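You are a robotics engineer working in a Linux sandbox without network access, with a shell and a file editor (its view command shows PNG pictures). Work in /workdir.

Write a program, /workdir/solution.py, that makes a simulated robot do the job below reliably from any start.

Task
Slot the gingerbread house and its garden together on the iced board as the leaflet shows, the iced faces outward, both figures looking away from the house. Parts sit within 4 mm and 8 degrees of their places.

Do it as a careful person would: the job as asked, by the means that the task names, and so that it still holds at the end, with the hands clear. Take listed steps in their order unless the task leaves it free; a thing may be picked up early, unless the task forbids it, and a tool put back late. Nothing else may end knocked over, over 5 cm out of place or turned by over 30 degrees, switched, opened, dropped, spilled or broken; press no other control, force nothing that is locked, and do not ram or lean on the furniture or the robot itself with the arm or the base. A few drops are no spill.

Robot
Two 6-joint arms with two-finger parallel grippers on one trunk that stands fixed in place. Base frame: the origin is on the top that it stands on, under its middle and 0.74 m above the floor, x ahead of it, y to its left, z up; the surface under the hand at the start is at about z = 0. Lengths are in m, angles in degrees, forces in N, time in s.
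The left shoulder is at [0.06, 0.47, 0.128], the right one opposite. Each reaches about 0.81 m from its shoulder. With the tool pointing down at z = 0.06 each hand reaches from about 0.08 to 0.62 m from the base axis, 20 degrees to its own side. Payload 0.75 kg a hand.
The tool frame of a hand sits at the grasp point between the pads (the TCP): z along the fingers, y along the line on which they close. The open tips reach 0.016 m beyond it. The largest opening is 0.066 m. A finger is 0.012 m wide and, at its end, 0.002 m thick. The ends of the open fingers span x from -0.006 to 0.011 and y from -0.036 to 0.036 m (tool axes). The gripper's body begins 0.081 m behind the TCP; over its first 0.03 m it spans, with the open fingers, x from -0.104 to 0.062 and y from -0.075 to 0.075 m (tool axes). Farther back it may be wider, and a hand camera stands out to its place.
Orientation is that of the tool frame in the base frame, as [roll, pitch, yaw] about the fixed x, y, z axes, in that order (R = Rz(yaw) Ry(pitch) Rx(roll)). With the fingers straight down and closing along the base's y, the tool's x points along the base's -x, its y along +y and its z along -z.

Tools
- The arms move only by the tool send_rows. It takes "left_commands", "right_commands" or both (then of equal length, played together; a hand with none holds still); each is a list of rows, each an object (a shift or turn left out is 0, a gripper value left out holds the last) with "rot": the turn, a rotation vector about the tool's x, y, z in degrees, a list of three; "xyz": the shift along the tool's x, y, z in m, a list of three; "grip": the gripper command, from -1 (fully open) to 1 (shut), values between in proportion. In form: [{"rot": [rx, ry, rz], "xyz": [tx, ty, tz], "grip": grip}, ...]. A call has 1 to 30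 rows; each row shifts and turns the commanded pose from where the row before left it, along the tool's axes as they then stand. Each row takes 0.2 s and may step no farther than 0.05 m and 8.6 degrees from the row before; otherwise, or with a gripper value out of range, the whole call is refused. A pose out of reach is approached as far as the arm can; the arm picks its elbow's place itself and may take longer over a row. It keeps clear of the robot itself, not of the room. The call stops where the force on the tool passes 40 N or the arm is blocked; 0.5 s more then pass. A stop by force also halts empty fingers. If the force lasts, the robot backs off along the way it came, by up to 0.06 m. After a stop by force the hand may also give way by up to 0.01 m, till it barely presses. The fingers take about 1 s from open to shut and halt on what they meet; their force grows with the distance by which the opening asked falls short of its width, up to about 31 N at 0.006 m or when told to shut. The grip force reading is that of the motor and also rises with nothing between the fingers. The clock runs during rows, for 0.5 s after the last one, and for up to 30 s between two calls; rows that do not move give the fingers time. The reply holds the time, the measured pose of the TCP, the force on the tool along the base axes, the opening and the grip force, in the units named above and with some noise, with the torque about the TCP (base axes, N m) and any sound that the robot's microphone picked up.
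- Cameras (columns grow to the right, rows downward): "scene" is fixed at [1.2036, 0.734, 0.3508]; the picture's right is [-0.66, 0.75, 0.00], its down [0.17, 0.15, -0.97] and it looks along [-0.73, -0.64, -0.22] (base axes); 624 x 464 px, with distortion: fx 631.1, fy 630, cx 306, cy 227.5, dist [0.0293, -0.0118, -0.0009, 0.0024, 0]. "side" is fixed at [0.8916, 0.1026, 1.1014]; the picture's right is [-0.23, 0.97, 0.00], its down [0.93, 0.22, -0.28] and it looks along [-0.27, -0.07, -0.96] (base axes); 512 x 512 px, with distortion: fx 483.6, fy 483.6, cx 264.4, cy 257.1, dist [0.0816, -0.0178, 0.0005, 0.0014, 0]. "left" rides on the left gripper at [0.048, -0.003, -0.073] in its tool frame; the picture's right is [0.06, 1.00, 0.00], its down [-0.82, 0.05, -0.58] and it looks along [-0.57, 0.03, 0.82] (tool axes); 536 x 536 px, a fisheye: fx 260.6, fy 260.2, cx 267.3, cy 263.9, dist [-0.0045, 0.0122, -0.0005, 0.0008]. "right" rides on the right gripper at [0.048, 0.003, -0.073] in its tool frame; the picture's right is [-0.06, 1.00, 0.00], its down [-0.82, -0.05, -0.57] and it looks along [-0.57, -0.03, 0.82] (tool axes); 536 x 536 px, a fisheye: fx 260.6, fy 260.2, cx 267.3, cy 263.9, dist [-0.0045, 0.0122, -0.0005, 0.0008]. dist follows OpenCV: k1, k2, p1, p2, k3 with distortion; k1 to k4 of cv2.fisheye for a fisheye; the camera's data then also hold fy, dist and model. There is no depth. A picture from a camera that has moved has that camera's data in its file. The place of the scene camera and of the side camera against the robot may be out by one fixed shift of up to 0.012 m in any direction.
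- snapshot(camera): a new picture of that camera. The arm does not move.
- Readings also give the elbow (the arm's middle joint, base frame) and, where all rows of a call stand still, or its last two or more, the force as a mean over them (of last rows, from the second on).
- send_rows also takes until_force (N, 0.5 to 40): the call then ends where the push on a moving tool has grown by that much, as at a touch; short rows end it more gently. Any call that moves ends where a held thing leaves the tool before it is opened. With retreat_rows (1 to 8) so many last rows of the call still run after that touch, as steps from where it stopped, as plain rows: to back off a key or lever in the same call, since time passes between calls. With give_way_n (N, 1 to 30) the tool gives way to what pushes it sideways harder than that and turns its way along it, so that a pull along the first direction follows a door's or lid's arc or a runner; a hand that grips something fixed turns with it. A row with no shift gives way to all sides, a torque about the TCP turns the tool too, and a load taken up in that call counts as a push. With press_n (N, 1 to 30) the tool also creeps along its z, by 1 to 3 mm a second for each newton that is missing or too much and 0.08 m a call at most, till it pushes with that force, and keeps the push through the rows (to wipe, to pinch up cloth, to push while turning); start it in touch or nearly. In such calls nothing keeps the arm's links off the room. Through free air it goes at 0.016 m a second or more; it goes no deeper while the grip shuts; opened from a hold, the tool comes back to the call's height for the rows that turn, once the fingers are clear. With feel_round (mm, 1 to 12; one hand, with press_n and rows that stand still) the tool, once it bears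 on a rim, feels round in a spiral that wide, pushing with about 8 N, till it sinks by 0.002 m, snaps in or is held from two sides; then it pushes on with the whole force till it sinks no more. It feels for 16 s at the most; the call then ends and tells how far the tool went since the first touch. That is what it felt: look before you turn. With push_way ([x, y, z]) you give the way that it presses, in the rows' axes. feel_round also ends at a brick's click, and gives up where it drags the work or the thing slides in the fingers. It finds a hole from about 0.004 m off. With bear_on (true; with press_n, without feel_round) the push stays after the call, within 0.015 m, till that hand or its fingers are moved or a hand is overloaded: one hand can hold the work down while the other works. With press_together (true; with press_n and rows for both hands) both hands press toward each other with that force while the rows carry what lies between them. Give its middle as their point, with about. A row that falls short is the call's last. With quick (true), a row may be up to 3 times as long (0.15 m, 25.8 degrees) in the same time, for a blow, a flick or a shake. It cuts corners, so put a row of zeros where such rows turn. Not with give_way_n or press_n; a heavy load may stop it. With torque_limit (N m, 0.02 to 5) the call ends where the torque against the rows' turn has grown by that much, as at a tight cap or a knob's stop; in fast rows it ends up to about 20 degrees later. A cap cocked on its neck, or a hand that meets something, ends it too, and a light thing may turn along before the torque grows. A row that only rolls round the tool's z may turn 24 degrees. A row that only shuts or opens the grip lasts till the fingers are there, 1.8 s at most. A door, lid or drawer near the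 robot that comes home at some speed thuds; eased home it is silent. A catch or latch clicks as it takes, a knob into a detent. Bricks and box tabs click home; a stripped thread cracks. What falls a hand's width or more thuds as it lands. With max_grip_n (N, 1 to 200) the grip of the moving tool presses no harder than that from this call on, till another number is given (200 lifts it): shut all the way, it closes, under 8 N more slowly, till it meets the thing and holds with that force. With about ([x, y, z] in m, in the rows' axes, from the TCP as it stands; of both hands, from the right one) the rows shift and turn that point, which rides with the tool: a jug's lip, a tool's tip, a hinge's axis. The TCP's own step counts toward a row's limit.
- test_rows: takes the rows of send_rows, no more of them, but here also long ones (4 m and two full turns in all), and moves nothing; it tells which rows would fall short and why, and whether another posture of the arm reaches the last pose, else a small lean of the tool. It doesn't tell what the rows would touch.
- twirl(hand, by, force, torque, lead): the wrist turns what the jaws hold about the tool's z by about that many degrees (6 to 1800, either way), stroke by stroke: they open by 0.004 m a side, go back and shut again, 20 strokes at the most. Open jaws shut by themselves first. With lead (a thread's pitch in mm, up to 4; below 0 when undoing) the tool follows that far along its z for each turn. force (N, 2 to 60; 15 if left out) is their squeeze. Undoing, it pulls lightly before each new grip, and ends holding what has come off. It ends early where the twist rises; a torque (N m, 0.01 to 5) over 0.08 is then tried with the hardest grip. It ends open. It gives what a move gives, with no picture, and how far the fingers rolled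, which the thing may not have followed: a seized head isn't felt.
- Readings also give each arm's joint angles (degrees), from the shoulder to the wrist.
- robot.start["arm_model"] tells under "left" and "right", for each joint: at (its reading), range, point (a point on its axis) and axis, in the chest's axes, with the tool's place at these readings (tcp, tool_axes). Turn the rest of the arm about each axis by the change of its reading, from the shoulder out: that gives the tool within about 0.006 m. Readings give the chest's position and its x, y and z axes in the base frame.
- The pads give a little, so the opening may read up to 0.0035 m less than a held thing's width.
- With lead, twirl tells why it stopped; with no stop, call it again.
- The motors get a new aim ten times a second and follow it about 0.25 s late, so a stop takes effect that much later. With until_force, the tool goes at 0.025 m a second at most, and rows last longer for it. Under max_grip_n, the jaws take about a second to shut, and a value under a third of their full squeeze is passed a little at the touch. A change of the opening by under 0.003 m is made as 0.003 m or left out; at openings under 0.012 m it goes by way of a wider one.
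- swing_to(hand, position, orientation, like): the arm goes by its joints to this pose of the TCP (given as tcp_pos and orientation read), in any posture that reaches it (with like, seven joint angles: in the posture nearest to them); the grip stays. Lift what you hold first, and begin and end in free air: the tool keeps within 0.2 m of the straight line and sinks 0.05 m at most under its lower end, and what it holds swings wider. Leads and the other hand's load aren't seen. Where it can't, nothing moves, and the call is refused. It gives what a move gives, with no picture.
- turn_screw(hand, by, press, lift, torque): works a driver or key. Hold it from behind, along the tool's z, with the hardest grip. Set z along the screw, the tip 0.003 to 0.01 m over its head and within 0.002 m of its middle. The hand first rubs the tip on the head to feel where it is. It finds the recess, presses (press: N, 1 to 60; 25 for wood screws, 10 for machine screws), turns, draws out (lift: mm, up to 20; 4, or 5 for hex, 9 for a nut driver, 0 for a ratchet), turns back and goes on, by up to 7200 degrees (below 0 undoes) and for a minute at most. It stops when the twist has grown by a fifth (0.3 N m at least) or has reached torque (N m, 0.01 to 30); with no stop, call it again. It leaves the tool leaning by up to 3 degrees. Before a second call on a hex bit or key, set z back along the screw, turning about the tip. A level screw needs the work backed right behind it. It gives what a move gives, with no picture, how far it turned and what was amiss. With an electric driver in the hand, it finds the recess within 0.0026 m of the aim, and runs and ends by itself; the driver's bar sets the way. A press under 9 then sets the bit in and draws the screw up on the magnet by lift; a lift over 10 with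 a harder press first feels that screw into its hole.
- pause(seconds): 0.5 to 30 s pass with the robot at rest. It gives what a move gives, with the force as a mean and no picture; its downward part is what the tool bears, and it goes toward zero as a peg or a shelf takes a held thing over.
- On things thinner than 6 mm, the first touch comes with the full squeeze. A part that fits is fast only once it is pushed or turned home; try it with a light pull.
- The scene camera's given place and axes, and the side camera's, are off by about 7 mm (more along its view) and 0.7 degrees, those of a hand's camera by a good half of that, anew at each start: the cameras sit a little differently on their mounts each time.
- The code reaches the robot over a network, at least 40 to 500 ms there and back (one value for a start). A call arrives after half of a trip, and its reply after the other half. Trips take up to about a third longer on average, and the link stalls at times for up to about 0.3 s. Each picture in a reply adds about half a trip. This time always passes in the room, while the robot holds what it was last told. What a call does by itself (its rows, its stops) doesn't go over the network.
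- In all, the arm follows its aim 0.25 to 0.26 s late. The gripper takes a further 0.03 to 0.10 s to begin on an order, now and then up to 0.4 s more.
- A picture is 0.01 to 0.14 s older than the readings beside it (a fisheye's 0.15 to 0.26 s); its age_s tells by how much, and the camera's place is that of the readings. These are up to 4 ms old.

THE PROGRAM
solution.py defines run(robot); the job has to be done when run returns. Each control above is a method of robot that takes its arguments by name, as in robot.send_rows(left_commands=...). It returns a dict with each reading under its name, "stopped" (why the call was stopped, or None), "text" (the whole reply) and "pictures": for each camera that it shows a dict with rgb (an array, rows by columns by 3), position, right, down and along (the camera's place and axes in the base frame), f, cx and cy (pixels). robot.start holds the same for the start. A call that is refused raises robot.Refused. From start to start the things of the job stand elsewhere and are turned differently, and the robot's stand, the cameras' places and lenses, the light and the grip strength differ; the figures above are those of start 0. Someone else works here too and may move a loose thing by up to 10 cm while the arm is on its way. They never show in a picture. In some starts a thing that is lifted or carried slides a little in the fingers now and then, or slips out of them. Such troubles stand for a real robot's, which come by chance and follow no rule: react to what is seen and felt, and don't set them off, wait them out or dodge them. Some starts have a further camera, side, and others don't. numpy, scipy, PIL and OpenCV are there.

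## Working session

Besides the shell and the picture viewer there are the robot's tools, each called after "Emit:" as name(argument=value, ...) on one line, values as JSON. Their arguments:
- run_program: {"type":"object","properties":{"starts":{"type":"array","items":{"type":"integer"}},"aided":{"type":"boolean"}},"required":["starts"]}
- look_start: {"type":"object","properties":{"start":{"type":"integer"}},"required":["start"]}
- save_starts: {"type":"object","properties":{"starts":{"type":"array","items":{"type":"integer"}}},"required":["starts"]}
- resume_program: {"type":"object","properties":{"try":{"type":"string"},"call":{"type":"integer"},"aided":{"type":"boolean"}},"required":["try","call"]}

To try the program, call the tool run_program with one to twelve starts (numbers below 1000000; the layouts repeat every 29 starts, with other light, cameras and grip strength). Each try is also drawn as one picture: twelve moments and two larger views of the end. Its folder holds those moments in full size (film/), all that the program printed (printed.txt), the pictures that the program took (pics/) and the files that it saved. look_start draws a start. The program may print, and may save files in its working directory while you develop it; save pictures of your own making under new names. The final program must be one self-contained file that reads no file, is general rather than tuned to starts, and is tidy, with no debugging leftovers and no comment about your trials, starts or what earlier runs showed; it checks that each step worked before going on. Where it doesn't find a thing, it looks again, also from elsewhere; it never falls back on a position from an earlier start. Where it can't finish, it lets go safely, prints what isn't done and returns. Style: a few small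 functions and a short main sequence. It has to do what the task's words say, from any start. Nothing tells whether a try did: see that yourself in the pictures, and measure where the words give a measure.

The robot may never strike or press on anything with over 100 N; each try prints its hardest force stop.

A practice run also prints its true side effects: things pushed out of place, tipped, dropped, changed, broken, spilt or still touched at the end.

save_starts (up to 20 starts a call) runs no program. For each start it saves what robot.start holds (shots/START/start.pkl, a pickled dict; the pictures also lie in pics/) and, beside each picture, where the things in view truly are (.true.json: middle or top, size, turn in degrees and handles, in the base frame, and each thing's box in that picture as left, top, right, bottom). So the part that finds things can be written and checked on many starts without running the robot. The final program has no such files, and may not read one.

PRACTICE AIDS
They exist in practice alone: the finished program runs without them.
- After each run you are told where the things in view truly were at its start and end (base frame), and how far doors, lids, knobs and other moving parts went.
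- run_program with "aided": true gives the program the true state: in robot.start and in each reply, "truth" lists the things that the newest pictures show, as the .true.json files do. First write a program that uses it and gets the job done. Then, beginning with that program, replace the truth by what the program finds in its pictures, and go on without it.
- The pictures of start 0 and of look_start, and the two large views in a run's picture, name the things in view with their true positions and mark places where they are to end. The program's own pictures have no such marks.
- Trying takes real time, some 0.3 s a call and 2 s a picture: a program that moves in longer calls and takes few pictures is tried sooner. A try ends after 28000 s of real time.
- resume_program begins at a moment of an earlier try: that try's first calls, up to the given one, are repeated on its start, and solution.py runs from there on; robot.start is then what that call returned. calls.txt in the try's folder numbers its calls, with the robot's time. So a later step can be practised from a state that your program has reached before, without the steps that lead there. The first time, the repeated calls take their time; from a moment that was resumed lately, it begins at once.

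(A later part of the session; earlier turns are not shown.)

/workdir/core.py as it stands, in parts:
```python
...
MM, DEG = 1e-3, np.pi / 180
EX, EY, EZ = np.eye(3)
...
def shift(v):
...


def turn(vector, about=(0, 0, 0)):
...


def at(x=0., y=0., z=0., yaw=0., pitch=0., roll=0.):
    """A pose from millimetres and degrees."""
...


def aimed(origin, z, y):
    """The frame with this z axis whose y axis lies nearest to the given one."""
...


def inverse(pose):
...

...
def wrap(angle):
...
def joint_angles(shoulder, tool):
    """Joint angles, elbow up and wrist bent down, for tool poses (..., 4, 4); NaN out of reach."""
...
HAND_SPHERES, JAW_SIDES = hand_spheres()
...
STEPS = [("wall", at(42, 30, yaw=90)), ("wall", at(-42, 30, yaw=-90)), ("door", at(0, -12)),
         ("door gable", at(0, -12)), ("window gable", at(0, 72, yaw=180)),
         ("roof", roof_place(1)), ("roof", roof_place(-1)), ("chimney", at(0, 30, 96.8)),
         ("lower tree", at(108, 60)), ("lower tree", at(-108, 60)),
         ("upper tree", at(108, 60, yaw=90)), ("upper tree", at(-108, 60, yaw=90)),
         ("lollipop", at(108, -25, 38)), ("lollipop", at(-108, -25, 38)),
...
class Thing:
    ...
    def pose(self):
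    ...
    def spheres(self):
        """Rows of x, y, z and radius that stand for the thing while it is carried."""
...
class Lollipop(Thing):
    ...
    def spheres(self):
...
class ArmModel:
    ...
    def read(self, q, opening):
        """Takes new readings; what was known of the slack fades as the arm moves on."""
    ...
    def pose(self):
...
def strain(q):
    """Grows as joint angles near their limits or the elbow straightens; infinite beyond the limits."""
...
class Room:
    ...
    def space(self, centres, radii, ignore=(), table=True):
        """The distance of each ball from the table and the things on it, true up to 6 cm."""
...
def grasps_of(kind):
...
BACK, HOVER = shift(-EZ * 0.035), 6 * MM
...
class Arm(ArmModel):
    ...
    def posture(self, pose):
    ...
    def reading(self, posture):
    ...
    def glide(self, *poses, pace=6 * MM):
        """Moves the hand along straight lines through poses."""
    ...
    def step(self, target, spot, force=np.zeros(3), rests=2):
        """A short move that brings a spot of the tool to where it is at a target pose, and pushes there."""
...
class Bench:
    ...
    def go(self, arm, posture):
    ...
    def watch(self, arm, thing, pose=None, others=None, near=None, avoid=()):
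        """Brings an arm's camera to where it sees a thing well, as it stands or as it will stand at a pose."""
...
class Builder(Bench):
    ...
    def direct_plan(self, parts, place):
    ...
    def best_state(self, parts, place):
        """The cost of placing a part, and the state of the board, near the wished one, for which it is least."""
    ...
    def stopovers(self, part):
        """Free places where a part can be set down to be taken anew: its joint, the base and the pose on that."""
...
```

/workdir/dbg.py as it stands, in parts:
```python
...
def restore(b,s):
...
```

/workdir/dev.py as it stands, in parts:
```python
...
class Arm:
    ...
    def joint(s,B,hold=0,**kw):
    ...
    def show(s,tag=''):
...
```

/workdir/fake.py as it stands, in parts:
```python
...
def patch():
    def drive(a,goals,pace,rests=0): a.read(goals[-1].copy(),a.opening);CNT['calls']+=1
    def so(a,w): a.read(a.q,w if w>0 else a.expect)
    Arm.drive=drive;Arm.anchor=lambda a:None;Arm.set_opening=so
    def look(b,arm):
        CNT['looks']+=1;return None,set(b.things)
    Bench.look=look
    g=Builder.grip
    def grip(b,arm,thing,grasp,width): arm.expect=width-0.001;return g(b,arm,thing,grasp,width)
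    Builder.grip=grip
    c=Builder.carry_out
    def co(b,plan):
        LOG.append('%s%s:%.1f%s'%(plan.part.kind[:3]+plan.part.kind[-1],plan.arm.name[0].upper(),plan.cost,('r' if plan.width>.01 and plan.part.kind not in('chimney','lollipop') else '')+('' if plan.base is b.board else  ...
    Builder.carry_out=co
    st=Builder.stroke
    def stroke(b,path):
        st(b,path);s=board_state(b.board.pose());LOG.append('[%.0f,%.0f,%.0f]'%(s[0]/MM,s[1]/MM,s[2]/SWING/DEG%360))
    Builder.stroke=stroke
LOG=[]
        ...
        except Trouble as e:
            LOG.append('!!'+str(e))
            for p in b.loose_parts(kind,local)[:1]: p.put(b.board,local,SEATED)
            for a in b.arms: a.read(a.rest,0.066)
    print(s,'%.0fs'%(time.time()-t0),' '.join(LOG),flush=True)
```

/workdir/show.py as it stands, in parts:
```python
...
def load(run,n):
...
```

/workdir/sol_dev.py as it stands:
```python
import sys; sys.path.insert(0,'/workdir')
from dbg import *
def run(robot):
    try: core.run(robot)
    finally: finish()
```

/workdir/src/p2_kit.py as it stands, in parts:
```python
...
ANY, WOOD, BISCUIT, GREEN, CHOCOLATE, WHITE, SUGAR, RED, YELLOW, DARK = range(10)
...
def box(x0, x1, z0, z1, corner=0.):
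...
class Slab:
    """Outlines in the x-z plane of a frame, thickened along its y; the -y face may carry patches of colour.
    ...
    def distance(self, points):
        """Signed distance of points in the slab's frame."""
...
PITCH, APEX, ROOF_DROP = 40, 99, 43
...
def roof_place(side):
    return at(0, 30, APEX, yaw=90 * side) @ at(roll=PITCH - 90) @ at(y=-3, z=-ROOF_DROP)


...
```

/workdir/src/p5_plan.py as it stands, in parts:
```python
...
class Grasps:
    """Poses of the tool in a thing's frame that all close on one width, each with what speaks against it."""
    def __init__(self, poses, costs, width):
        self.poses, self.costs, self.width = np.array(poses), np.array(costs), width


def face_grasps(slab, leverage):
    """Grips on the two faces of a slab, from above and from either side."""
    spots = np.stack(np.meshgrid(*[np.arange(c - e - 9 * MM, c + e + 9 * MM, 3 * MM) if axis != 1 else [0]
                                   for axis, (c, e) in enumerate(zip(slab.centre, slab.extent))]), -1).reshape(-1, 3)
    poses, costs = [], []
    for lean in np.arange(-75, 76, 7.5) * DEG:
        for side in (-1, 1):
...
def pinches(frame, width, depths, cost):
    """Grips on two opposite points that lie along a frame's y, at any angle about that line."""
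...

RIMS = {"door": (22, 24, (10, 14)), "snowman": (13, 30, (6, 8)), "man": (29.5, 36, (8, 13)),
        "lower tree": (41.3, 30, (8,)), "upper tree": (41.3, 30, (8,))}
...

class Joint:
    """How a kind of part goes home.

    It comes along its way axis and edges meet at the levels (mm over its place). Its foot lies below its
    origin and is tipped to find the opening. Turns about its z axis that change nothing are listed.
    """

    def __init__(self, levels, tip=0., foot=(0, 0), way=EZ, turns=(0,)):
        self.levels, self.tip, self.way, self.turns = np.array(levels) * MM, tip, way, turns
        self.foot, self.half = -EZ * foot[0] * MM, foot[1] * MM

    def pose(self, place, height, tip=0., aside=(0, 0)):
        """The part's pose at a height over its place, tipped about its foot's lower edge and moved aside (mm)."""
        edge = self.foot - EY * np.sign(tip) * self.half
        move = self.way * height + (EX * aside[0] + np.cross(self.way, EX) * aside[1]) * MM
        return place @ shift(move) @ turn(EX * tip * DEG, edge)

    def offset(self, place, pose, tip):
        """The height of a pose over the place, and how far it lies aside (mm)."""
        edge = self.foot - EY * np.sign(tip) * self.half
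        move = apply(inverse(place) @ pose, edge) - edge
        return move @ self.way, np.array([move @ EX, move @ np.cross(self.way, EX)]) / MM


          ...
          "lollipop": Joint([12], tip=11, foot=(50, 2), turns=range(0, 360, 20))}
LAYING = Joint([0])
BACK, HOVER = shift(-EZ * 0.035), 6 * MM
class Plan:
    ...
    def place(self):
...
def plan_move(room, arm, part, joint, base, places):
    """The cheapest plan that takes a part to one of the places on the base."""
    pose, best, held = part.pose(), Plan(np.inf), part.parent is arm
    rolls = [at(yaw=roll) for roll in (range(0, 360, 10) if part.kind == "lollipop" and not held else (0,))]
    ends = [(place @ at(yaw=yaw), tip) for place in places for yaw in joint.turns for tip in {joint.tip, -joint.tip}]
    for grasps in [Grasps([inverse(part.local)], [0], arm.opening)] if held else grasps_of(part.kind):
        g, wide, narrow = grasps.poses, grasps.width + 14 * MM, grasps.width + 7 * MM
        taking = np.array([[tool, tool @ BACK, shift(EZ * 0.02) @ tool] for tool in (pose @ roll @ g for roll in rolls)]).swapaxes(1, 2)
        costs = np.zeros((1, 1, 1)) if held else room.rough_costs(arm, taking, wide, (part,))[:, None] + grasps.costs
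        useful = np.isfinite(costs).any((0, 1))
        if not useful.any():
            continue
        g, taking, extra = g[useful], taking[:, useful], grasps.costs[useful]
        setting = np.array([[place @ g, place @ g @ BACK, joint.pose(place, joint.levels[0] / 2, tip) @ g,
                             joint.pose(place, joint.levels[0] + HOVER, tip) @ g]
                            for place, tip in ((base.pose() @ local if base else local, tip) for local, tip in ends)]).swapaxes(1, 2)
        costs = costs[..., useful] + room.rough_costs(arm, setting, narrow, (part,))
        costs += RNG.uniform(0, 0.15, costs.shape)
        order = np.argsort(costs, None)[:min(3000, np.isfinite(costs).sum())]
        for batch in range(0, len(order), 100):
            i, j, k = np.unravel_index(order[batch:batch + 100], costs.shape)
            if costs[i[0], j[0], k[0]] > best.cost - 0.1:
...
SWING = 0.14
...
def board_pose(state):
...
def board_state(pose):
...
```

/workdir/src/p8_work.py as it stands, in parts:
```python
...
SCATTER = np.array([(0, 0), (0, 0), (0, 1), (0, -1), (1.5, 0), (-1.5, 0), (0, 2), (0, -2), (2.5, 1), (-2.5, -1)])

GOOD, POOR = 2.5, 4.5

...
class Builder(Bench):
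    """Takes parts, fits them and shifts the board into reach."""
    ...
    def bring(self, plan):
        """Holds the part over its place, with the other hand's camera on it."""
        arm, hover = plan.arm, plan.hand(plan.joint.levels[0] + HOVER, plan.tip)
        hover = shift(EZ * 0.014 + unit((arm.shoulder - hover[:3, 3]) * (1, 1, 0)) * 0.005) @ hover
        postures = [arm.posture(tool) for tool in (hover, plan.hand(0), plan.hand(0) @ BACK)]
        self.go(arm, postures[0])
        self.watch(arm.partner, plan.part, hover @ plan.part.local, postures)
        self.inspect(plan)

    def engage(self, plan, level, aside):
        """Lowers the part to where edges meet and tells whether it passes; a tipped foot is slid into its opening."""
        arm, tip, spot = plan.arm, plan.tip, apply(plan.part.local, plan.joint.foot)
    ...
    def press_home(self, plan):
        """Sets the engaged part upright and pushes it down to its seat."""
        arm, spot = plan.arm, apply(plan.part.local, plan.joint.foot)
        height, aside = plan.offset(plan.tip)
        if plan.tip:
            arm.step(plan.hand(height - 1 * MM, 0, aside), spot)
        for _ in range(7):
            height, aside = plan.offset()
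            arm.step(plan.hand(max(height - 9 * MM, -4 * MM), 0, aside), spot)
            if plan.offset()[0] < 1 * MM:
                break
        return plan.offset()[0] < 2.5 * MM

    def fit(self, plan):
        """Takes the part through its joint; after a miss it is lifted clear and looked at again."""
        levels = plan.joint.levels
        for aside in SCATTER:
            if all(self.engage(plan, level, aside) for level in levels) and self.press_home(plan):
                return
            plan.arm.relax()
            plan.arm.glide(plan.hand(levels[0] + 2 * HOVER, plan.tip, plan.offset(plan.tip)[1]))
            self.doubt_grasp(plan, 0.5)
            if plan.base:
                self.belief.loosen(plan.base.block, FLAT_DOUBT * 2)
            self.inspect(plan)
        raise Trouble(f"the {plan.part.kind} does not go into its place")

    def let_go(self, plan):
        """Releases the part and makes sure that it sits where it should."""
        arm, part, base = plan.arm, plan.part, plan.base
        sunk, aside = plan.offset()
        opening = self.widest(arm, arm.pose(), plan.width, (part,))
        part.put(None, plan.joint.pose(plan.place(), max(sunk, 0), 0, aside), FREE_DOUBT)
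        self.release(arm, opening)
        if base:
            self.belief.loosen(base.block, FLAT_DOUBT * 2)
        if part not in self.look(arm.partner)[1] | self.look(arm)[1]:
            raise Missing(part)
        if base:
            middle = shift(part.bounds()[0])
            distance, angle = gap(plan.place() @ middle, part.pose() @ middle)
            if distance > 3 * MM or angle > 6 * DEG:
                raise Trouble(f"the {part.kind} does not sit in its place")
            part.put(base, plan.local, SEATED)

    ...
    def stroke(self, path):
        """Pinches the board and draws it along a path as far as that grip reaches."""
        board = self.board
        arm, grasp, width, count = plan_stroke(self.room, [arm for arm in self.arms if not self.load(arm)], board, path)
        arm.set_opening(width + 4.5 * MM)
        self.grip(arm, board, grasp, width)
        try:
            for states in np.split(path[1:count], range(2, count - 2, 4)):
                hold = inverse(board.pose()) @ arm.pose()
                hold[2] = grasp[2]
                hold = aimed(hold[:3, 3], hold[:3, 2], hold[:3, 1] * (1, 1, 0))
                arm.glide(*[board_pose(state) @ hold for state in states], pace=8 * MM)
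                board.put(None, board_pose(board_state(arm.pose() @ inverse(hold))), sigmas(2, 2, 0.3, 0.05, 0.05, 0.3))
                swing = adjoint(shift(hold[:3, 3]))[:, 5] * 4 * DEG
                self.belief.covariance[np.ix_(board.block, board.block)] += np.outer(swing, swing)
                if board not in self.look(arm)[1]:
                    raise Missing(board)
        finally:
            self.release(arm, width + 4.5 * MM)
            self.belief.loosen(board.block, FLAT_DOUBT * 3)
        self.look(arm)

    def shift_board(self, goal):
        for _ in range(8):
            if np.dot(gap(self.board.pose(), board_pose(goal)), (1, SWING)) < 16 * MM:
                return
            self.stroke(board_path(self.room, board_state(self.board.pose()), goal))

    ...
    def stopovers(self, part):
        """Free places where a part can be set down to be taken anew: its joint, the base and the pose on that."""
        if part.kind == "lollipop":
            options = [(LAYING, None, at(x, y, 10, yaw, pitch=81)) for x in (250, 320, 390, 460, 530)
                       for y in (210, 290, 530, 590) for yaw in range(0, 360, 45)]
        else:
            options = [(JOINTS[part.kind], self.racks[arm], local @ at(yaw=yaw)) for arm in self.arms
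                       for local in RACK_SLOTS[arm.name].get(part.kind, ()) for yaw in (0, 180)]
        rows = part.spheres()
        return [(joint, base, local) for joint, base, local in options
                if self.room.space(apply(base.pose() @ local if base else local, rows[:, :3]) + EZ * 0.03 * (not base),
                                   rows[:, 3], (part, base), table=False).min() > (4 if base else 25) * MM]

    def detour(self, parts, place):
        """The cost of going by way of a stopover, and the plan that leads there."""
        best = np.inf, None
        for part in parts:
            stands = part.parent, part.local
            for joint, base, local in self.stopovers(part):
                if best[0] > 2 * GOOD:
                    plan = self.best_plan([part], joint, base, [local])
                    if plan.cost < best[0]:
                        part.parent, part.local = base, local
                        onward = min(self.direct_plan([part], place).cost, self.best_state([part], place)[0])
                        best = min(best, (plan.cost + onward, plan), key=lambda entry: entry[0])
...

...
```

```bash
cd /workdir && grep -v -e '^      ' -e '   look' runs/024_start3/log.txt | cut -c1-150; cat w/fake1.txt
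```

```text
SURVEY [('board', [471.0, 3.0, 18.0], 166), ('leaflet', [271.0, -18.0, 2.0], 90), ('rack', [455.0, 358.0, 20.0], 83), ('rack', [437.0, -293.0, 20.0], 
MOVE wall right cost 0.1 width 6 lean 15 tip 11 grasp at [-2.  0. 53.] board (471,3,166) call 68 t 51
   grip wall w 4.6 err [0.6 -0.5 1.4 | 0.2 -0.0 0.1] q [ 22.8  27.   83.4 -12.8  76.8 117.6]
   inhand [0.4 0.1 -1.9 | 0.6 -0.0 -0.1] q [ 53.2  34.2  66.2  -3.3  62.3 -21.7]
    engage 10 [0. 0.] True
    home True
DONE wall misses 0 seen at [0.4 -0.0 -1.1 | 0.5 0.0 -0.3]
MOVE wall right cost 0.1 width 6 lean 23 tip -11 grasp at [-2.  0. 41.] board (471,3,166) call 105 t 81
   grip wall w 4.6 err [-0.7 0.0 -0.1 | -0.0 -0.3 -0.0] q [  8.2  13.6 108.8  27.8  57.7  84.5]
   inhand [0.6 0.1 -0.4 | -0.3 0.3 -0.1] q [ 43.2  38.   63.6   5.1  55.  144.7]
    engage 10 [0. 0.] True
    home True
DONE wall misses 0 seen at [-0.4 -0.5 -0.5 | -0.6 -0.1 -0.5]
STROKE (471,3,166) to [430. -10. 182.] n 8 call 144
   grip board w 15.6 err [-0.3 -0.2 -2.1 | 0.1 -0.2 0.1] q [-46.6  32.7  80.6   3.6  64.3 -30.8]
   stroke end (436,-7,183)
MOVE door right cost 0.2 width 6 lean 23 tip 11 grasp at [ 6.  0. 35.] board (436,-7,183) call 165 t 133
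   grip door w 4.9 err [0.1 0.1 0.2 | -0.1 0.2 -0.1] q [ 19.5  37.7  69.6  24.2  66.7 -77.6]
   inhand [-0.7 0.0 -1.0 | 0.0 0.5 0.0] q [ 53.6  37.4  65.1 -11.5  56.3  59.1]
    engage 10 [0. 0.] True
    home True
DONE door misses 0 seen at [-0.7 -0.5 -1.1 | 0.1 -0.2 0.6]
MOVE door gable right cost 0.2 width 6 lean 38 tip 0 grasp at [-2.  0. 87.] board (436,-7,183) call 209 t 171
   grip door gable w 5.1 err [1.0 -0.4 -0.4 | -0.0 0.1 -0.0] q [ 38.1  17.6 100.8 -27.   88.  137.1]
   inhand [-0.5 -0.0 0.5 | 0.4 -0.0 0.1] q [ 61.1  37.8  50.8 -31.4  73.8  63.8]
    engage 56 [0. 0.] True
    engage 28 [0. 0.] True
    home True
DONE door gable misses 0 seen at [0.8 -0.2 -0.6 | 0.4 0.0 -0.2]
MOVE window gable right cost 0.0 width 6 lean 8 tip 0 grasp at [-2.  0. 81.] board (436,-6,183) call 259 t 214
   grip window gable w 4.6 err [-0.3 0.1 -0.5 | 0.1 -0.2 -0.0] q [ 21.6  -6.3 125.3   9.4  59.1 108.4]
   inhand [0.2 0.2 0.2 | -0.5 0.0 -0.2] q [  47.3   36.4   46.2   -4.    93.3 -135. ]
    engage 56 [0. 0.] True
    engage 28 [0. 0.] True
    home True
DONE window gable misses 0 seen at [0.4 0.2 -0.3 | -0.4 -0.0 -0.1]
MOVE roof left cost 1.4 width 6 lean 38 tip 0 grasp at [-62.   0.   9.] board (435,-7,183) call 302 t 250
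   grip roof w 4.6 err [0.5 0.1 -0.7 | -0.0 0.3 -0.0] q [ -46.    29.2   89.3   32.4   84.5 -135.1]
   inhand [0.1 0.3 -0.6 | -0.3 -0.1 -0.0] q [-36.7  45.3  59.1 -54.2  86.3  42.3]
    engage 11 [0. 0.] True
    home True
TROUBLE the roof does not sit in its place call 347 let_go <carry_out <place <build
MOVE roof right cost 1.4 width 6 lean 38 tip 0 grasp at [61.  0. 24.] board (435,-7,183) call 347 t 297
   grip roof w 4.7 err [-0.2 0.2 -0.1 | 0.2 -0.0 -0.3] q [ 27.1  38.9  72.9  58.   88.2 -51. ]
   inhand [-0.3 -0.2 -0.6 | 0.6 0.4 0.2] q [ 27.2  43.4  60.2  55.4  99.9 -48.5]
    engage 11 [0. 0.] True
    home True
DONE roof misses 0 seen at [0.1 0.3 -1.0 | -0.0 -0.2 0.0]
STROKE (436,-7,183) to [ 445.  -10. -163.] n 7 call 391
   grip board w 15.6 err [-0.1 -0.1 -1.2 | 0.2 -0.1 0.1] q [-55.5  29.6  86.4   3.7  61.7 -56.7]
   stroke end (441,-19,192)
STROKE (441,-19,192) to [ 445.  -10. -163.] n 4 call 413
   grip board w 15.6 err [-0.2 -0.2 1.0 | -0.0 0.2 -0.0] q [-58.2  33.4  80.1   3.5  64.5 -68.6]
   stroke end (443,-16,195)
MOVE roof left cost 2.8 width 6 lean 38 tip 0 grasp at [67.  0.  3.] board (443,-16,195) call 428 t 392
   grip roof w 4.7 err [-1.1 0.5 0.3 | -0.1 -0.0 -0.0] q [  8.3   7.7 126.  -36.3  63.  -49.6]
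   inhand [0.9 0.3 -1.2 | -0.9 0.0 -0.1] q [-54.5  24.6  96.8  88.3  17.2 146.6]
    engage 11 [0. 0.] True
    home True
DONE roof misses 0 seen at [-0.2 0.4 -1.3 | 0.4 -0.4 0.4]
MOVE chimney left cost 0.8 width 30 lean 30 tip 0 grasp at [ 0.  3. 27.] board (443,-16,195) call 467 t 441
   grip chimney w 27.7 err [-1.5 0.3 -1.0 | -0.3 0.0 0.1] q [ -7.6  20.1 103.6   3.2  24.8   1.8]
   inhand [2.2 0.1 0.2 | 0.2 -3.2 -0.3] q [-50.3  43.7  39.3 -10.   68.5  28.2]
    engage 7 [0. 0.] True
    home True
DONE chimney misses 0 seen at [-0.4 -0.1 -1.1 | -1.9 0.2 0.4]
MOVE lower tree right cost 0.0 width 6 lean 0 tip 11 grasp at [ 4.  0. 38.] board (443,-17,195) call 508 t 490
   grip lower tree w 5.1 err [0.1 -0.4 -0.2 | -0.0 -0.1 0.2] q [ 30.1  33.2  74.    1.3  72.9 -59.2]
   inhand [-0.5 0.0 -0.1 | 0.0 0.3 -0.1] q [  55.5   30.2   74.8   -7.    83.1 -136.1]
    engage 10 [0. 0.] False
    engage 10 [0. 0.] True
    home True
DONE lower tree misses 1 seen at [-0.9 0.7 0.5 | -0.1 -0.1 -0.6]
STROKE (441,-13,193) to [ 455.    0. -220.] n 13 call 562
   grip board w 15.6 err [0.2 0.1 1.6 | -0.2 0.1 0.0] q [-58.2  32.6  81.7   3.7  63.7 -69.9]
   stroke end (466,6,143)
STROKE (466,6,143) to [455.   0. 140.] n 4 call 591
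   grip board w 15.6 err [1.0 0.1 0.3 | 0.0 0.4 -0.1] q [-41.4  37.6  72.3   3.6  68.4  -2.3]
   stroke end (465,6,142)
STROKE (465,6,142) to [455.   0. 140.] n 4 call 610
   grip board w 15.6 err [0.6 0.0 1.8 | 0.0 0.2 0.0] q [-41.3  37.6  72.6   3.6  67.8  -1.6]
   stroke end (463,6,142)
MOVE lower tree right cost 0.8 width 6 lean 15 tip -11 grasp at [-5.  0. 41.] board (463,6,142) call 625 t 665
   grip lower tree w 4.9 err [0.5 -0.1 0.1 | 0.1 0.2 0.1] q [ 37.8  29.5  81.1 -10.5  79.4 132.1]
   inhand [-0.8 0.0 -0.8 | -0.1 0.2 0.2] q [ 41.9  35.7  65.8 -12.8  66.7  87.3]
    engage 10 [0. 0.] True
    home True
DONE lower tree misses 0 seen at [0.2 1.4 -0.6 | 0.4 1.1 0.0]
MOVE upper tree right cost 1.2 width 6 lean 23 tip 0 grasp at [-14.   0.  36.] board (462,4,142) call 664 t 717
   grip upper tree w 4.9 err [-0.0 -0.1 0.2 | 0.0 -0.1 -0.0] q [ 30.5   4.5 125.9  31.3  41.8 -79.9]
   inhand [0.6 -0.1 -0.7 | 0.3 0.3 -0.1] q [61.4 25.2 77.  -3.4 56.7 13.1]
    engage 54 [0. 0.] True
    engage 27 [0. 0.] True
    home True
DONE upper tree misses 0 seen at [0.8 0.2 0.2 | 0.1 -0.5 -0.4]
MOVE upper tree right cost 1.2 width 6 lean 23 tip 0 grasp at [-14.   0.  36.] board (461,5,141) call 707 t 762
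   grip upper tree w 4.9 err [0.7 -0.4 0.0 | 0.0 0.3 -0.2] q [ 26.   12.  115.1  29.4  46.5 -82. ]
   inhand [-1.2 0.2 -0.3 | -0.0 0.0 0.2] q [ 36.   26.7  74.7   7.7  58.  -16.6]
    engage 54 [0. 0.] True
    engage 27 [0. 0.] True
    home True
DONE upper tree misses 0 seen at [-0.7 -0.7 0.2 | -0.5 -0.0 0.0]
TROUBLE no way to bring the lollipop to its place call 750 place <build
TROUBLE no way to bring the lollipop to its place call 750 place <build
TROUBLE no way to bring the lollipop to its place call 750 place <build
TROUBLE no way to bring the lollipop to its place call 750 place <build
0 38s wallR:0.1 wallR:1.3 doorR:0.4 dooeR:0.2 wineR:1.2 roofL:0.5 [483,-28,197] [460,-15,197] roofL:2.5 chiyL:0.4 loweR:0.0 [470,-5,140] loweR:0.5 uppeR:1.2 uppeR:1.2 lolpL:1.4 !!the lollipop does not sit in its place lolpL:1.9P !!no free way for the right arm snonL:2.4 !!the snowman does not sit in its place mannL:0.9rP !!the man does not sit in its place feneL:0.0 !!no grip on the board
1 47s wallR:2.3 !!the wall does not sit in its place [440,-10,182] wallR:0.1 doorR:0.2 dooeR:0.2 wineR:0.0 roofL:1.4 [455,0,167] roofL:1.8 chiyL:1.1 loweR:0.0 loweR:0.9r !!the lower tree does not sit in its place uppeR:0.8r uppeR:1.4 lolpL:1.2 !!the lollipop does not sit in its place !!no way to bring the lollipop to its place snonL:0.9rP !!the snowman does not sit in its place mannL:0.8P !!the man does not sit in its place feneL:0.0 feneL:1.4
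2 44s [525,65,182] [440,-5,182] wallR:0.0 wallR:0.1 doorR:3.4 dooeR:0.2 wineR:0.0 roofL:1.4 [455,25,167] roofL:1.6 chiyL:0.4 loweR:0.0 loweR:0.9r !!the lower tree does not sit in its place uppeR:0.8r uppeR:1.7 lolpL:1.2 !!the lollipop does not sit in its place !!no way to bring the lollipop to its place snonL:1.0rP !!no viewpoint for the right arm mannL:0.9rP !!no viewpoint for the right arm feneL:0.0 feneL:0.6
3 34s wallR:0.1 wallR:0.1 [440,-10,182] doorR:0.2 dooeR:0.2 wineR:0.0 roofL:1.4 [460,-15,197] roofL:2.5 chiyL:1.7 loweR:0.0 [470,5,140] loweR:0.8r !!the lower tree does not sit in its place uppeR:1.2 uppeR:1.2 lolpL:1.2 !!the lollipop does not sit in its place [470,40,217] lolpL:1.3 !!the lollipop does not sit in its place snonL:1.6 mannL:2.1 feneL:0.0 !!the fence does not sit in its place feneL:0.0
4 46s [530,-35,128] [440,-10,182] wallR:0.0 wallR:0.1 doorR:0.2 dooeR:0.2 wineR:0.0 [470,-20,212] roofL:1.0 roofL:1.5 chiyL:0.3 loweR:0.0 !!the lower tree does not sit in its place [470,-40,140] loweR:0.0 uppeR:0.8r uppeR:0.9r lolpL:1.4 !!the lollipop does not sit in its place !!no way to bring the lollipop to its place snonL:1.6 !!the snowman does not sit in its place mannL:0.5P [470,-25,217] mannL:0.8r feneL:0.0 feneL:0.1
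5 37s [485,-20,139] [440,-10,182] wallR:0.0 wallR:0.1 doorR:0.4 dooeR:0.2 wineR:0.0 [460,-15,197] roofL:1.1 roofL:2.5 chiyL:0.6 loweR:0.0 [470,-5,140] loweR:0.5 uppeR:1.2 uppeR:1.2 lolpL:1.4 [470,10,217] lolpL:1.7 snonL:1.9 !!the snowman does not sit in its place mannL:0.1P mannL:0.8r !!the man does not sit in its place feneL:0.0 feneL:0.0
6 43s [440,-10,182] wallR:0.0 wallR:0.1 doorR:2.0 dooeR:0.2 wineR:0.0 roofL:1.4 [455,0,167] roofL:1.8 chiyL:0.2 loweR:0.0 loweR:0.9r !!the lower tree does not sit in its place uppeR:0.8r uppeR:1.4 lolpL:1.2 !!the lollipop does not sit in its place !!no way to bring the lollipop to its place snonL:1.6 [465,40,202] mannL:2.6r feneL:0.0 feneL:0.0
7 52s [500,30,170] [440,-10,182] wallR:0.0 wallR:0.1 doorR:0.2 dooeR:0.2 wineR:0.0 roofL:1.4 [455,-15,167] roofL:2.0 chiyL:0.3 loweR:0.0 !!the lower tree does not sit in its place loweR:0.9r !!the lower tree does not sit in its place uppeR:0.8r uppeR:1.2 !!no way to bring the lollipop to its place !!no way to bring the lollipop to its place snonL:1.6 mannL:0.3P !!the man does not sit in its place feneL:0.0 feneL:2.4
8 42s wallR:0.2 !!the wall does not sit in its place wallR:0.2 !!the wall does not sit in its place [490,-30,200] [440,-10,182] doorR:0.2 dooeR:0.2 wineR:0.0 roofL:1.4 [460,-15,197] roofL:2.5 chiyL:1.0 loweR:0.0 [470,-5,140] loweR:0.5 uppeR:1.2 uppeR:1.2 lolpL:1.2 !!the lollipop does not sit in its place [470,-5,217] lolpL:1.6 [465,5,202] snonL:4.1 !!the snowman does not sit in its place mannL:0.9P !!the man does not sit in its place feneL:0.0 feneL:0.1
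9 44s [440,-10,182] wallR:0.0 wallR:0.1 doorR:2.6 dooeR:0.2 wineR:0.0 roofL:1.4 [455,20,167] roofL:1.6 chiyL:0.2 loweR:0.0 loweR:0.9r !!the lower tree does not sit in its place uppeR:0.8r uppeR:1.8 lolpL:2.1 !!no way to bring the lollipop to its place snonL:1.8 !!the snowman does not sit in its place mannL:0.1P mannL:0.9r feneL:0.0 feneL:0.7
10 43s [545,20,164] [440,-10,182] wallR:0.0 wallR:0.1 doorR:0.2 dooeR:0.2 wineR:0.0 roofL:1.4 [455,-15,167] roofL:2.0 [440,-10,182] chiyL:0.5 loweR:0.0 loweR:1.4r uppeR:0.8r uppeR:1.9 lolpL:1.2 !!no way to bring the lollipop to its place snonL:1.0rP !!the snowman does not sit in its place mannL:0.9rP !!the man does not sit in its place feneL:0.0 feneL:0.2
11 55s [440,-10,182] wallR:0.0 wallR:0.1 doorR:0.9 dooeR:0.2 wineR:0.0 roofL:1.4 [460,-15,197] roofL:2.5 chiyL:1.3 loweR:0.0 [470,-5,140] loweR:0.8r uppeR:1.2 uppeR:1.2 !!no way to bring the lollipop to its place !!no way to bring the lollipop to its place snonL:1.8 !!the snowman does not sit in its place mannL:0.1P [470,40,217] mannL:1.2r !!the man does not sit in its place feneL:0.0 feneL:0.0
12 45s [510,35,146] [440,-10,182] wallR:0.0 wallR:0.1 doorR:0.7 dooeR:0.2 wineR:0.0 roofL:1.4 [455,0,167] roofL:1.8 chiyL:0.2 loweR:0.0 loweR:0.9r !!the lower tree does not sit in its place uppeR:0.8r uppeR:1.4 lolpL:1.2 !!the lollipop does not sit in its place !!no way to bring the lollipop to its place snonL:1.6 mannL:0.1P mannL:1.2r feneL:0.0 feneL:1.4
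13 56s [530,45,170] [440,-10,182] wallR:0.0 wallR:0.1 doorR:1.9 dooeR:0.2 wineR:0.0 roofL:1.4 [455,0,167] roofL:1.8 chiyL:1.7 loweR:0.0 loweR:0.9r !!the lower tree does not sit in its place uppeR:0.8r uppeR:1.4 !!no way to bring the lollipop to its place !!no way to bring the lollipop to its place snonL:2.5 mannL:0.5P !!the man does not sit in its place feneL:0.0 feneL:1.4
14 55s [440,-10,182] wallR:0.0 wallR:0.1 doorR:0.8 dooeR:0.2 wineR:0.0 roofL:1.4 [455,20,167] roofL:1.6 chiyL:1.1 loweR:0.0 loweR:0.9r !!the lower tree does not sit in its place uppeR:0.8r uppeR:1.7 lolpL:1.4 !!no way to bring the lollipop to its place snonL:4.6 !!the snowman does not sit in its place mannL:0.9P !!the man does not sit in its place feneL:0.0 feneL:0.7
15 44s [495,65,164] [440,-10,182] wallR:0.0 wallR:0.1 doorR:0.8 dooeR:0.2 wineR:0.0 roofL:1.4 [455,20,167] roofL:1.6 chiyL:0.2 loweR:0.0 loweR:0.9r !!the lower tree does not sit in its place uppeR:0.8r uppeR:1.8 lolpL:1.7 !!the lollipop does not sit in its place !!no way to bring the lollipop to its place snonL:1.8 !!the snowman does not sit in its place mannL:0.1P mannL:0.9r feneL:0.0 feneL:0.7
16 41s wallR:0.1 wallR:0.0 doorR:0.2 dooeR:0.2 wineR:0.0 [480,-40,151] [470,-30,212] roofL:0.9 roofL:1.5 chiyL:0.6 loweR:0.0 !!the lower tree does not sit in its place [470,-40,140] loweR:0.0 uppeR:0.8r uppeR:0.9r lolpL:1.2 [470,-35,217] lolpL:1.9 [465,-15,202] snonL:1.6 !!the snowman does not sit in its place mannL:0.2P !!the man does not sit in its place feneL:0.0 feneL:0.1
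17 40s [430,-10,182] wallR:0.0 wallR:0.1 doorR:0.9 dooeR:0.2 wineR:0.0 roofL:1.3 [440,5,197] roofL:2.4 chiyL:0.2 loweR:0.0 [450,50,140] loweR:0.8r uppeR:1.2 uppeR:1.2 lolpL:1.3 [450,40,217] lolpL:1.7 snonL:1.1rP !!no viewpoint for the right arm mannL:0.9rP !!the man does not sit in its place feneL:0.0 !!the fence does not sit in its place feneL:0.0 !!the fence does not sit in its place
18 39s [440,-10,182] wallR:0.0 wallR:0.1 doorR:0.6 dooeR:0.2 wineR:0.0 roofL:1.4 [455,0,167] roofL:1.8 chiyL:0.3 loweR:0.0 loweR:0.9r !!the lower tree does not sit in its place uppeR:0.8r uppeR:1.4 lolpL:1.4 [470,40,217] lolpL:1.5 snonL:1.7 mannL:0.3P !!no viewpoint for the right arm feneL:0.0 feneL:0.0
19 41s wallR:1.4 wallR:1.7 [480,50,194] [440,-10,182] doorR:0.3 dooeR:0.2 wineR:0.0 roofL:1.4 [455,-15,167] roofL:2.0 chiyL:0.3 loweR:0.0 !!the lower tree does not sit in its place loweR:0.9r !!the lower tree does not sit in its place uppeR:0.8r uppeR:1.2 lolpL:3.5 !!no way to bring the lollipop to its place snonL:1.6 mannL:0.3P !!the man does not sit in its place feneL:0.0 feneL:2.4
20 35s wallR:0.2 wallR:0.0 doorR:0.0 dooeR:0.1 wineR:0.2 roofL:0.1 [485,-65,203] !!no free way for the right arm chiyL:0.8 loweR:0.0 !!the lower tree does not sit in its place [470,-30,140] loweR:0.0 uppeR:0.9r uppeR:1.0r lolpL:1.2 !!the lollipop does not sit in its place [470,-10,217] lolpL:1.5 [465,10,202] snonL:1.6 !!the snowman does not sit in its place mannL:0.1P mannL:0.8r !!the man does not sit in its place feneL:0.0 !!the fence does not sit in its place feneL:0.0
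```

View /workdir/runs/024_start3/film.png

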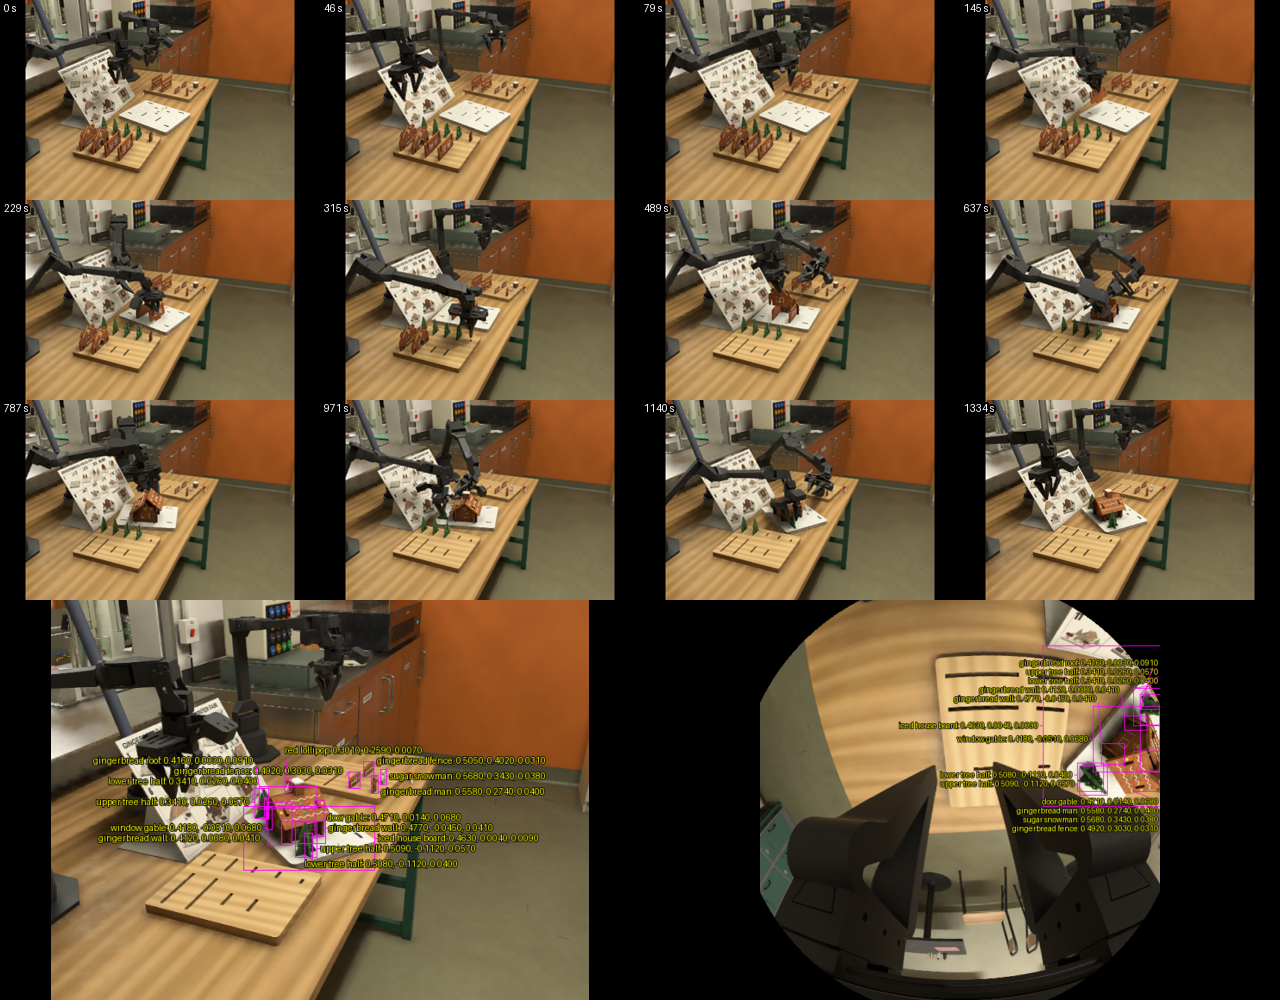

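```bash
cd /workdir && pkill -f fake.py; awk '/MOVE roof/{n++} n==1' runs/024_start3/log.txt | cut -c1-120 | tail -22
```

```text
MOVE roof left cost 1.4 width 6 lean 38 tip 0 grasp at [-62.   0.   9.] board (435,-7,183) call 302 t 250
   look 49 l board:97/36 rack:91/324 lollip:83/24
   look 50 l rack:85/185 lollip:93/104
   grip roof w 4.6 err [0.5 0.1 -0.7 | -0.0 0.3 -0.0] q [ -46.    29.2   89.3   32.4   84.5 -135.1]
   look 51 r board:91/146 leafle:100/92 rack:89/59 roof:96/200 lollip:94/98
   look 52 l board:84/177 leafle:81/142 roof:96/26
   inhand [0.1 0.3 -0.6 | -0.3 -0.1 -0.0] q [-36.7  45.3  59.1 -54.2  86.3  42.3]
      h 10.7 aside [-1.8 -3.7] rot [0.2 0.4 0.9]
      h 10.8 aside [-1.3 -4.5] rot [0.2 0.6 0.4]
      h 17.7 aside [-0.8  1.7] rot [0.8 0.2 0.1]
      h 11.8 aside [-1.2 -2.4] rot [0.3 0.4 0.3]
      h 8.2 aside [ 0.8 -2.1] rot [ 0.3  0.  -0.2]
      h 7.8 aside [ 0.9 -1.9] rot [ 0.4  0.1 -0.3]
      h -1.5 aside [-3.2 -2.5] rot [1.7 0.5 0.5]
    engage 11 [0. 0.] True
      h -0.4 aside [-1.5 -2.4] rot [ 0.8  0.1 -0.7]
    home True
   look 53 r board:91/165 leafle:100/93 rack:84/58 roof:99/200 lollip:91/97
   look 54 l board:90/161 leafle:82/153 rack:90/20 !roof:100/13
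TROUBLE the roof does not sit in its place call 347 let_go <carry_out <place <build
```

```bash
cd /workdir && cat > t12.py <<'EOF'
from show import *
import dbg;dbg.L=print
b,a=load('runs/024_start3',54);restore(b,pickle.load(open('runs/024_start3/end.pkl','rb')))
for l in b.lollipops:
    P=l.pose();print(P[:3,3]/MM,P[:3,2],inverse(b.racks[b.left].pose())[:3]@P[:,3]/MM)
    g=grasps_of('lollipop')[0]
    tools=np.array([[t,t@BACK,shift(EZ*.02)@t] for t in (P@at(yaw=r)@g.poses for r in range(0,360,10))]).swapaxes(1,2)
    q=joint_angles(b.left.shoulder,tools);st=strain(q).max(-1);k=np.argwhere(np.isfinite(st));print('reach',len(k))
    T=tools[k[:,0],k[:,1]];c,r=b.left.spheres(joint_angles(b.left.shoulder,T),0.034);gaps=b.room.space(c,r,(l,)).min((1,2));o=np.argsort(-gaps)[:5]
    print(gaps[o]/MM,[int(np.arccos(-g.poses[k[i,1],2,2])/DEG) for i in o],st[k[o,0],k[o,1]])
    ok=gaps>1.2*MM;print('leans ok',sorted(set(int(np.arccos(-g.poses[j,2,2])/DEG) for j in k[ok,1])))
    print(len(b.stopovers(l)),b.direct_plan([l],STEPS[12][1]).cost,b.best_state([l],STEPS[12][1]),b.best_state([l],STEPS[13][1]))
EOF
python t12.py; python show.py 024 2 4 6 >/dev/null
```

```text
[613.3 464.1  10.3] [-0.4  0.9  0.1] [ 124.2 -144.2  -10. ]
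reach 2710
[-1.7 -1.7 -1.7 -1.7 -1.7] [37, 29, 29, 37, 29] [0. 0. 0. 0. 0.]
leans ok []
89 inf (inf, None) (inf, None)
[293.1 279.8   8.5] [-0.2  1.   0.1] [-99.5 149.9 -11.4]
reach 2640
[-8.  -8.  -8.1 -8.1 -8.3] [82, 82, 82, 82, 75] [0.1 0.1 0.4 0.4 0.5]
leans ok []
89 inf (inf, None) (inf, None)
```

View /workdir/w/show.png

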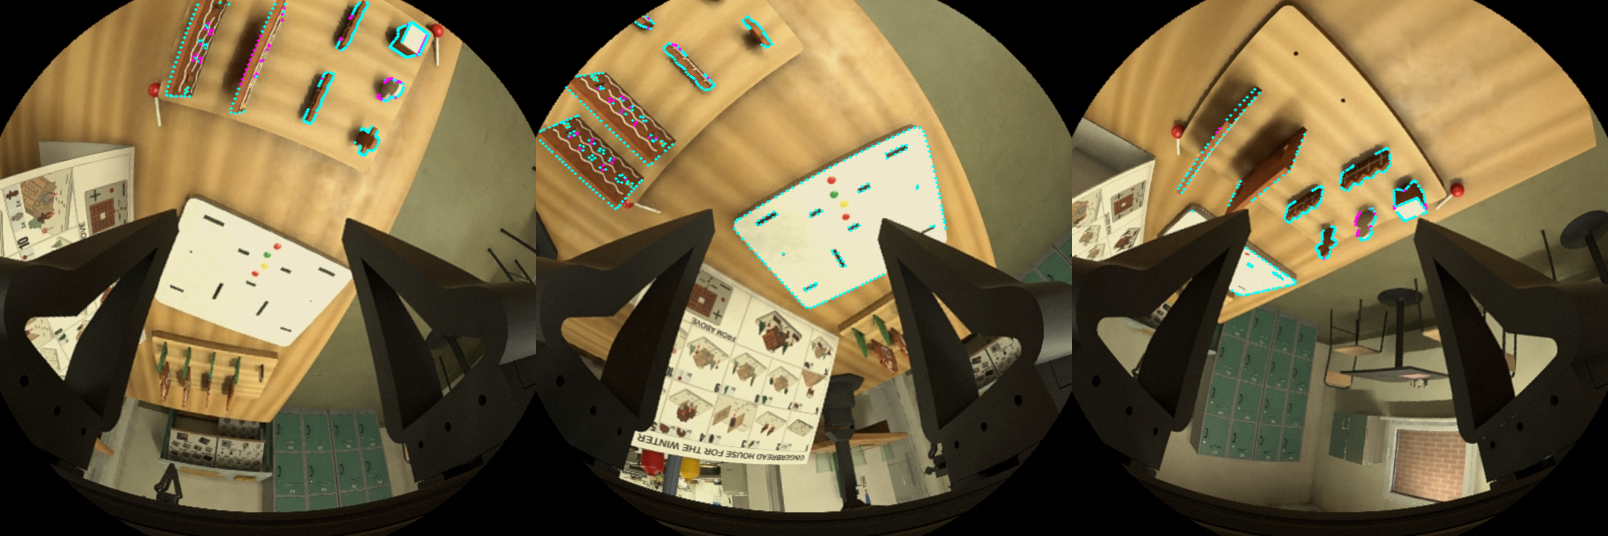

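```bash
cd /workdir && python - <<'EOF'
p=open('src/p5_plan.py').read()
a=p.index('RIMS = {');b=p.index('class Joint:')
p=p[:a]+'''# Height and width of a pinch on a part's rim, how deep the fingers go, and what speaks against it.
RIMS = {"door": (22, 24, (10, 14), 1.5), "snowman": (13, 30, (6, 8), 1.5), "man": (29.5, 36, (8, 13), 1.5),
        "lower tree": (41.3, 30, (8,), 3), "upper tree": (41.3, 30, (8,), 3)}


@functools.cache
def grasps_of(part):
    kind = part.kind
    if kind == "chimney":
        return [face_grasps(Slab([box(-half, half, 12, 34)], BISCUIT, width, frame=at(yaw=yaw)), 40)
                for half, width, yaw in ((15, 24, 0), (12, 30, 90))]
    if kind == "lollipop":
        return [pinches(np.eye(4), 20, (6, 8, 10, 13), 0)] + [
            pinches(at(z=-down, pitch=90), 4, (2.5, 4), down / 30).clear_of(part) for down in (22, 28, 34)]
    faces = [face_grasps(part.shape[0], 12 if kind == "roof" else 35)]
    return faces + [pinches(at(z=RIMS[kind][0], yaw=90), *RIMS[kind][1:]).clear_of(part)] if kind in RIMS else faces


'''+p[b:]
p=p.replace('''        self.poses, self.costs, self.width = np.array(poses), np.array(costs), width
''','''        self.poses, self.costs, self.width = np.array(poses), np.array(costs), width

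    def clear_of(self, part):
        """Those in which the fingers meet the part only where they are meant to."""
        hand = HAND_SPHERES[:, :3] + np.outer(JAW_SIDES * (self.width / 2 + 1.5 * MM), EY)
        centres = hand @ np.swapaxes(self.poses[:, :3, :3], 1, 2) + self.poses[:, None, :3, 3]
        k = (part.distance(np.eye(4), centres) - HAND_SPHERES[:, 3]).min(1) > 1 * MM
        return Grasps(self.poses[k], self.costs[k], self.width)
''')
p=p.replace("grasps_of(part.kind)","grasps_of(part)")
p=p.replace('''        self.foot, self.half = -EZ * foot[0] * MM, foot[1] * MM
''','''        self.foot, self.half, self.top = -EZ * foot[0] * MM, foot[1] * MM, self.levels.max(initial=0)
        first = EX if abs(way[0]) < 0.5 else EY
        self.across = np.array([first, np.cross(way, first)])
''')
p=p.replace('''        move = self.way * height + (EX * aside[0] + np.cross(self.way, EX) * aside[1]) * MM
        return place @ shift(move) @ turn(EX * tip * DEG, edge)''','''        return place @ shift(self.way * height + aside @ self.across * MM) @ turn(EX * tip * DEG, edge)''')
p=p.replace("np.array([move @ EX, move @ np.cross(self.way, EX)]) / MM","self.across @ move / MM")
p=p.replace("LAYING = Joint([0])","LAYING = Joint([], way=at(pitch=81)[2, :3])")
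p=p.replace("joint.levels[0]","joint.top")
p=p.replace("g, wide, narrow = grasps.poses, grasps.width + 14 * MM, grasps.width + 7 * MM","g, wide, narrow = grasps.poses, grasps.width + 10 * MM, grasps.width + 7 * MM")
open('src/p5_plan.py','w').write(p)

p=open('src/p2_kit.py').read()
p=p.replace("at(y=-3, z=-ROOF_DROP)","at(y=-3, z=-ROOF_DROP - 1)")
open('src/p2_kit.py','w').write(p)

p=open('src/p8_work.py').read()
p=p.replace("plan.joint.levels[0]","plan.joint.top")
p=p.replace('''        levels = plan.joint.levels
        for aside in SCATTER:
            if all(self.engage(plan, level, aside) for level in levels) and self.press_home(plan):''','''        for aside in SCATTER:
            if all(self.engage(plan, level, aside) for level in plan.joint.levels) and self.press_home(plan):''')
p=p.replace("plan.hand(levels[0] + 2 * HOVER","plan.hand(plan.joint.top + 2 * HOVER")
p=p.replace("            arm.step(plan.hand(height - 1 * MM, 0, aside), spot)","            arm.glide(plan.hand(height - 1 * MM, 0, aside), pace=4 * MM)")
p=p.replace("distance > 3 * MM or angle > 6 * DEG","distance > 3.5 * MM or angle > 7 * DEG")
p=p.replace('''        self.watch(arm.partner, plan.part, hover @ plan.part.local, postures)
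''','''        try:
            self.watch(arm.partner, plan.part, hover @ plan.part.local, postures)
        except Trouble:
            self.go(arm.partner, arm.partner.rest)
''')
p=p.replace('''            for states in np.split(path[1:count], range(2, count - 2, 4)):
                hold = inverse(board.pose()) @ arm.pose()
                hold[2] = grasp[2]
                hold = aimed(hold[:3, 3], hold[:3, 2], hold[:3, 1] * (1, 1, 0))
                arm.glide(*[board_pose(state) @ hold for state in states], pace=8 * MM)
''','''            for states in [*np.split(path[1:count], range(2, count - 2, 4)), None]:
                hold = inverse(board.pose()) @ arm.pose()
                hold[2] = grasp[2]
                hold = aimed(hold[:3, 3], hold[:3, 2], hold[:3, 1] * (1, 1, 0))
                if states is None:
                    lag = path[count - 1] - board_state(board.pose())
                    states = [path[count - 1] + np.clip((*lag[:2], wrap(lag[2] / SWING) * SWING), -12 * MM, 12 * MM)]
                arm.glide(*[board_pose(state) @ hold for state in states], pace=8 * MM)
''')
p=p.replace("(1, SWING)) < 16 * MM","(1, SWING)) < 20 * MM")
p=p.replace("GOOD, POOR = 2.5, 4.5","GOOD, POOR = 1.8, 4.5")
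p=p.replace('''at(x, y, 10, yaw, pitch=81)) for x in (250, 320, 390, 460, 530)
                       for y in (210, 290, 530, 590) for yaw in range(0, 360, 45)]''','''at(x, y, 10, yaw, pitch=81)) for yaw in (180, 135, 225)
                       for y in (560, 600, 490, 420, 350, 280, 210) for x in (440, 370, 300)]''')
p=p.replace("if best[0] > 2 * GOOD:","if best[0] > POOR:")
open('src/p8_work.py','w').write(p)

p=open('fake.py').read()
p=p.replace('''    st=Builder.stroke''','''    lg=Builder.let_go
    def let_go(b,plan):
        plan.arm.read(plan.arm.reading(plan.arm.posture(plan.hand(0))),plan.arm.opening);lg(b,plan)
    Builder.let_go=let_go
    st=Builder.stroke''')
p=p.replace("LOG.append('!!'+str(e))","LOG.append('!!'+str(e)[:28])")
p=p.replace("(plan.part.kind[:3]+plan.part.kind[-1],plan.arm.name[0].upper(),plan.cost,","(plan.part.kind[:2],plan.arm.name[0].upper(),plan.cost,").replace("'%s%s:%.1f%s'","'%s%s%.1f%s'")
p=p.replace("LOG.append('[%.0f,%.0f,%.0f]'%(s[0]/MM,s[1]/MM,s[2]/SWING/DEG%360))","LOG.append('[%.0f]'%(s[2]/SWING/DEG%360))")
p=p.replace("' '.join(LOG)","' '.join(x for x in LOG if x[0] in '![' or x[-1] in 'rP' or float(x[3:6])>1.75)")
open('fake.py','w').write(p)
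EOF
./build.sh; cat > t13.py <<'EOF'
from show import *
import dbg;dbg.L=lambda *a:None
fake.patch()
b,a=load('runs/024_start3',54);restore(b,pickle.load(open('runs/024_start3/end.pkl','rb')))
for kind,local in STEPS[12:]:
    t0=time.time()
    try: b.place(kind,local) or b.place(kind,local)
    except Trouble as e: traceback.print_exc(limit=-3);break
    print(fake.LOG,time.time()-t0);fake.LOG.clear()
EOF
python t13.py
```

```text
Traceback (most recent call last):
  File "/workdir/t13.py", line 7, in <module>
    try: b.place(kind,local) or b.place(kind,local)
         ~~~~~~~^^^^^^^^^^^^
  File "/workdir/core.py", line 1712, in place
    raise Trouble(f"no way to bring the {kind} to its place")
core.Trouble: no way to bring the lollipop to its place
```

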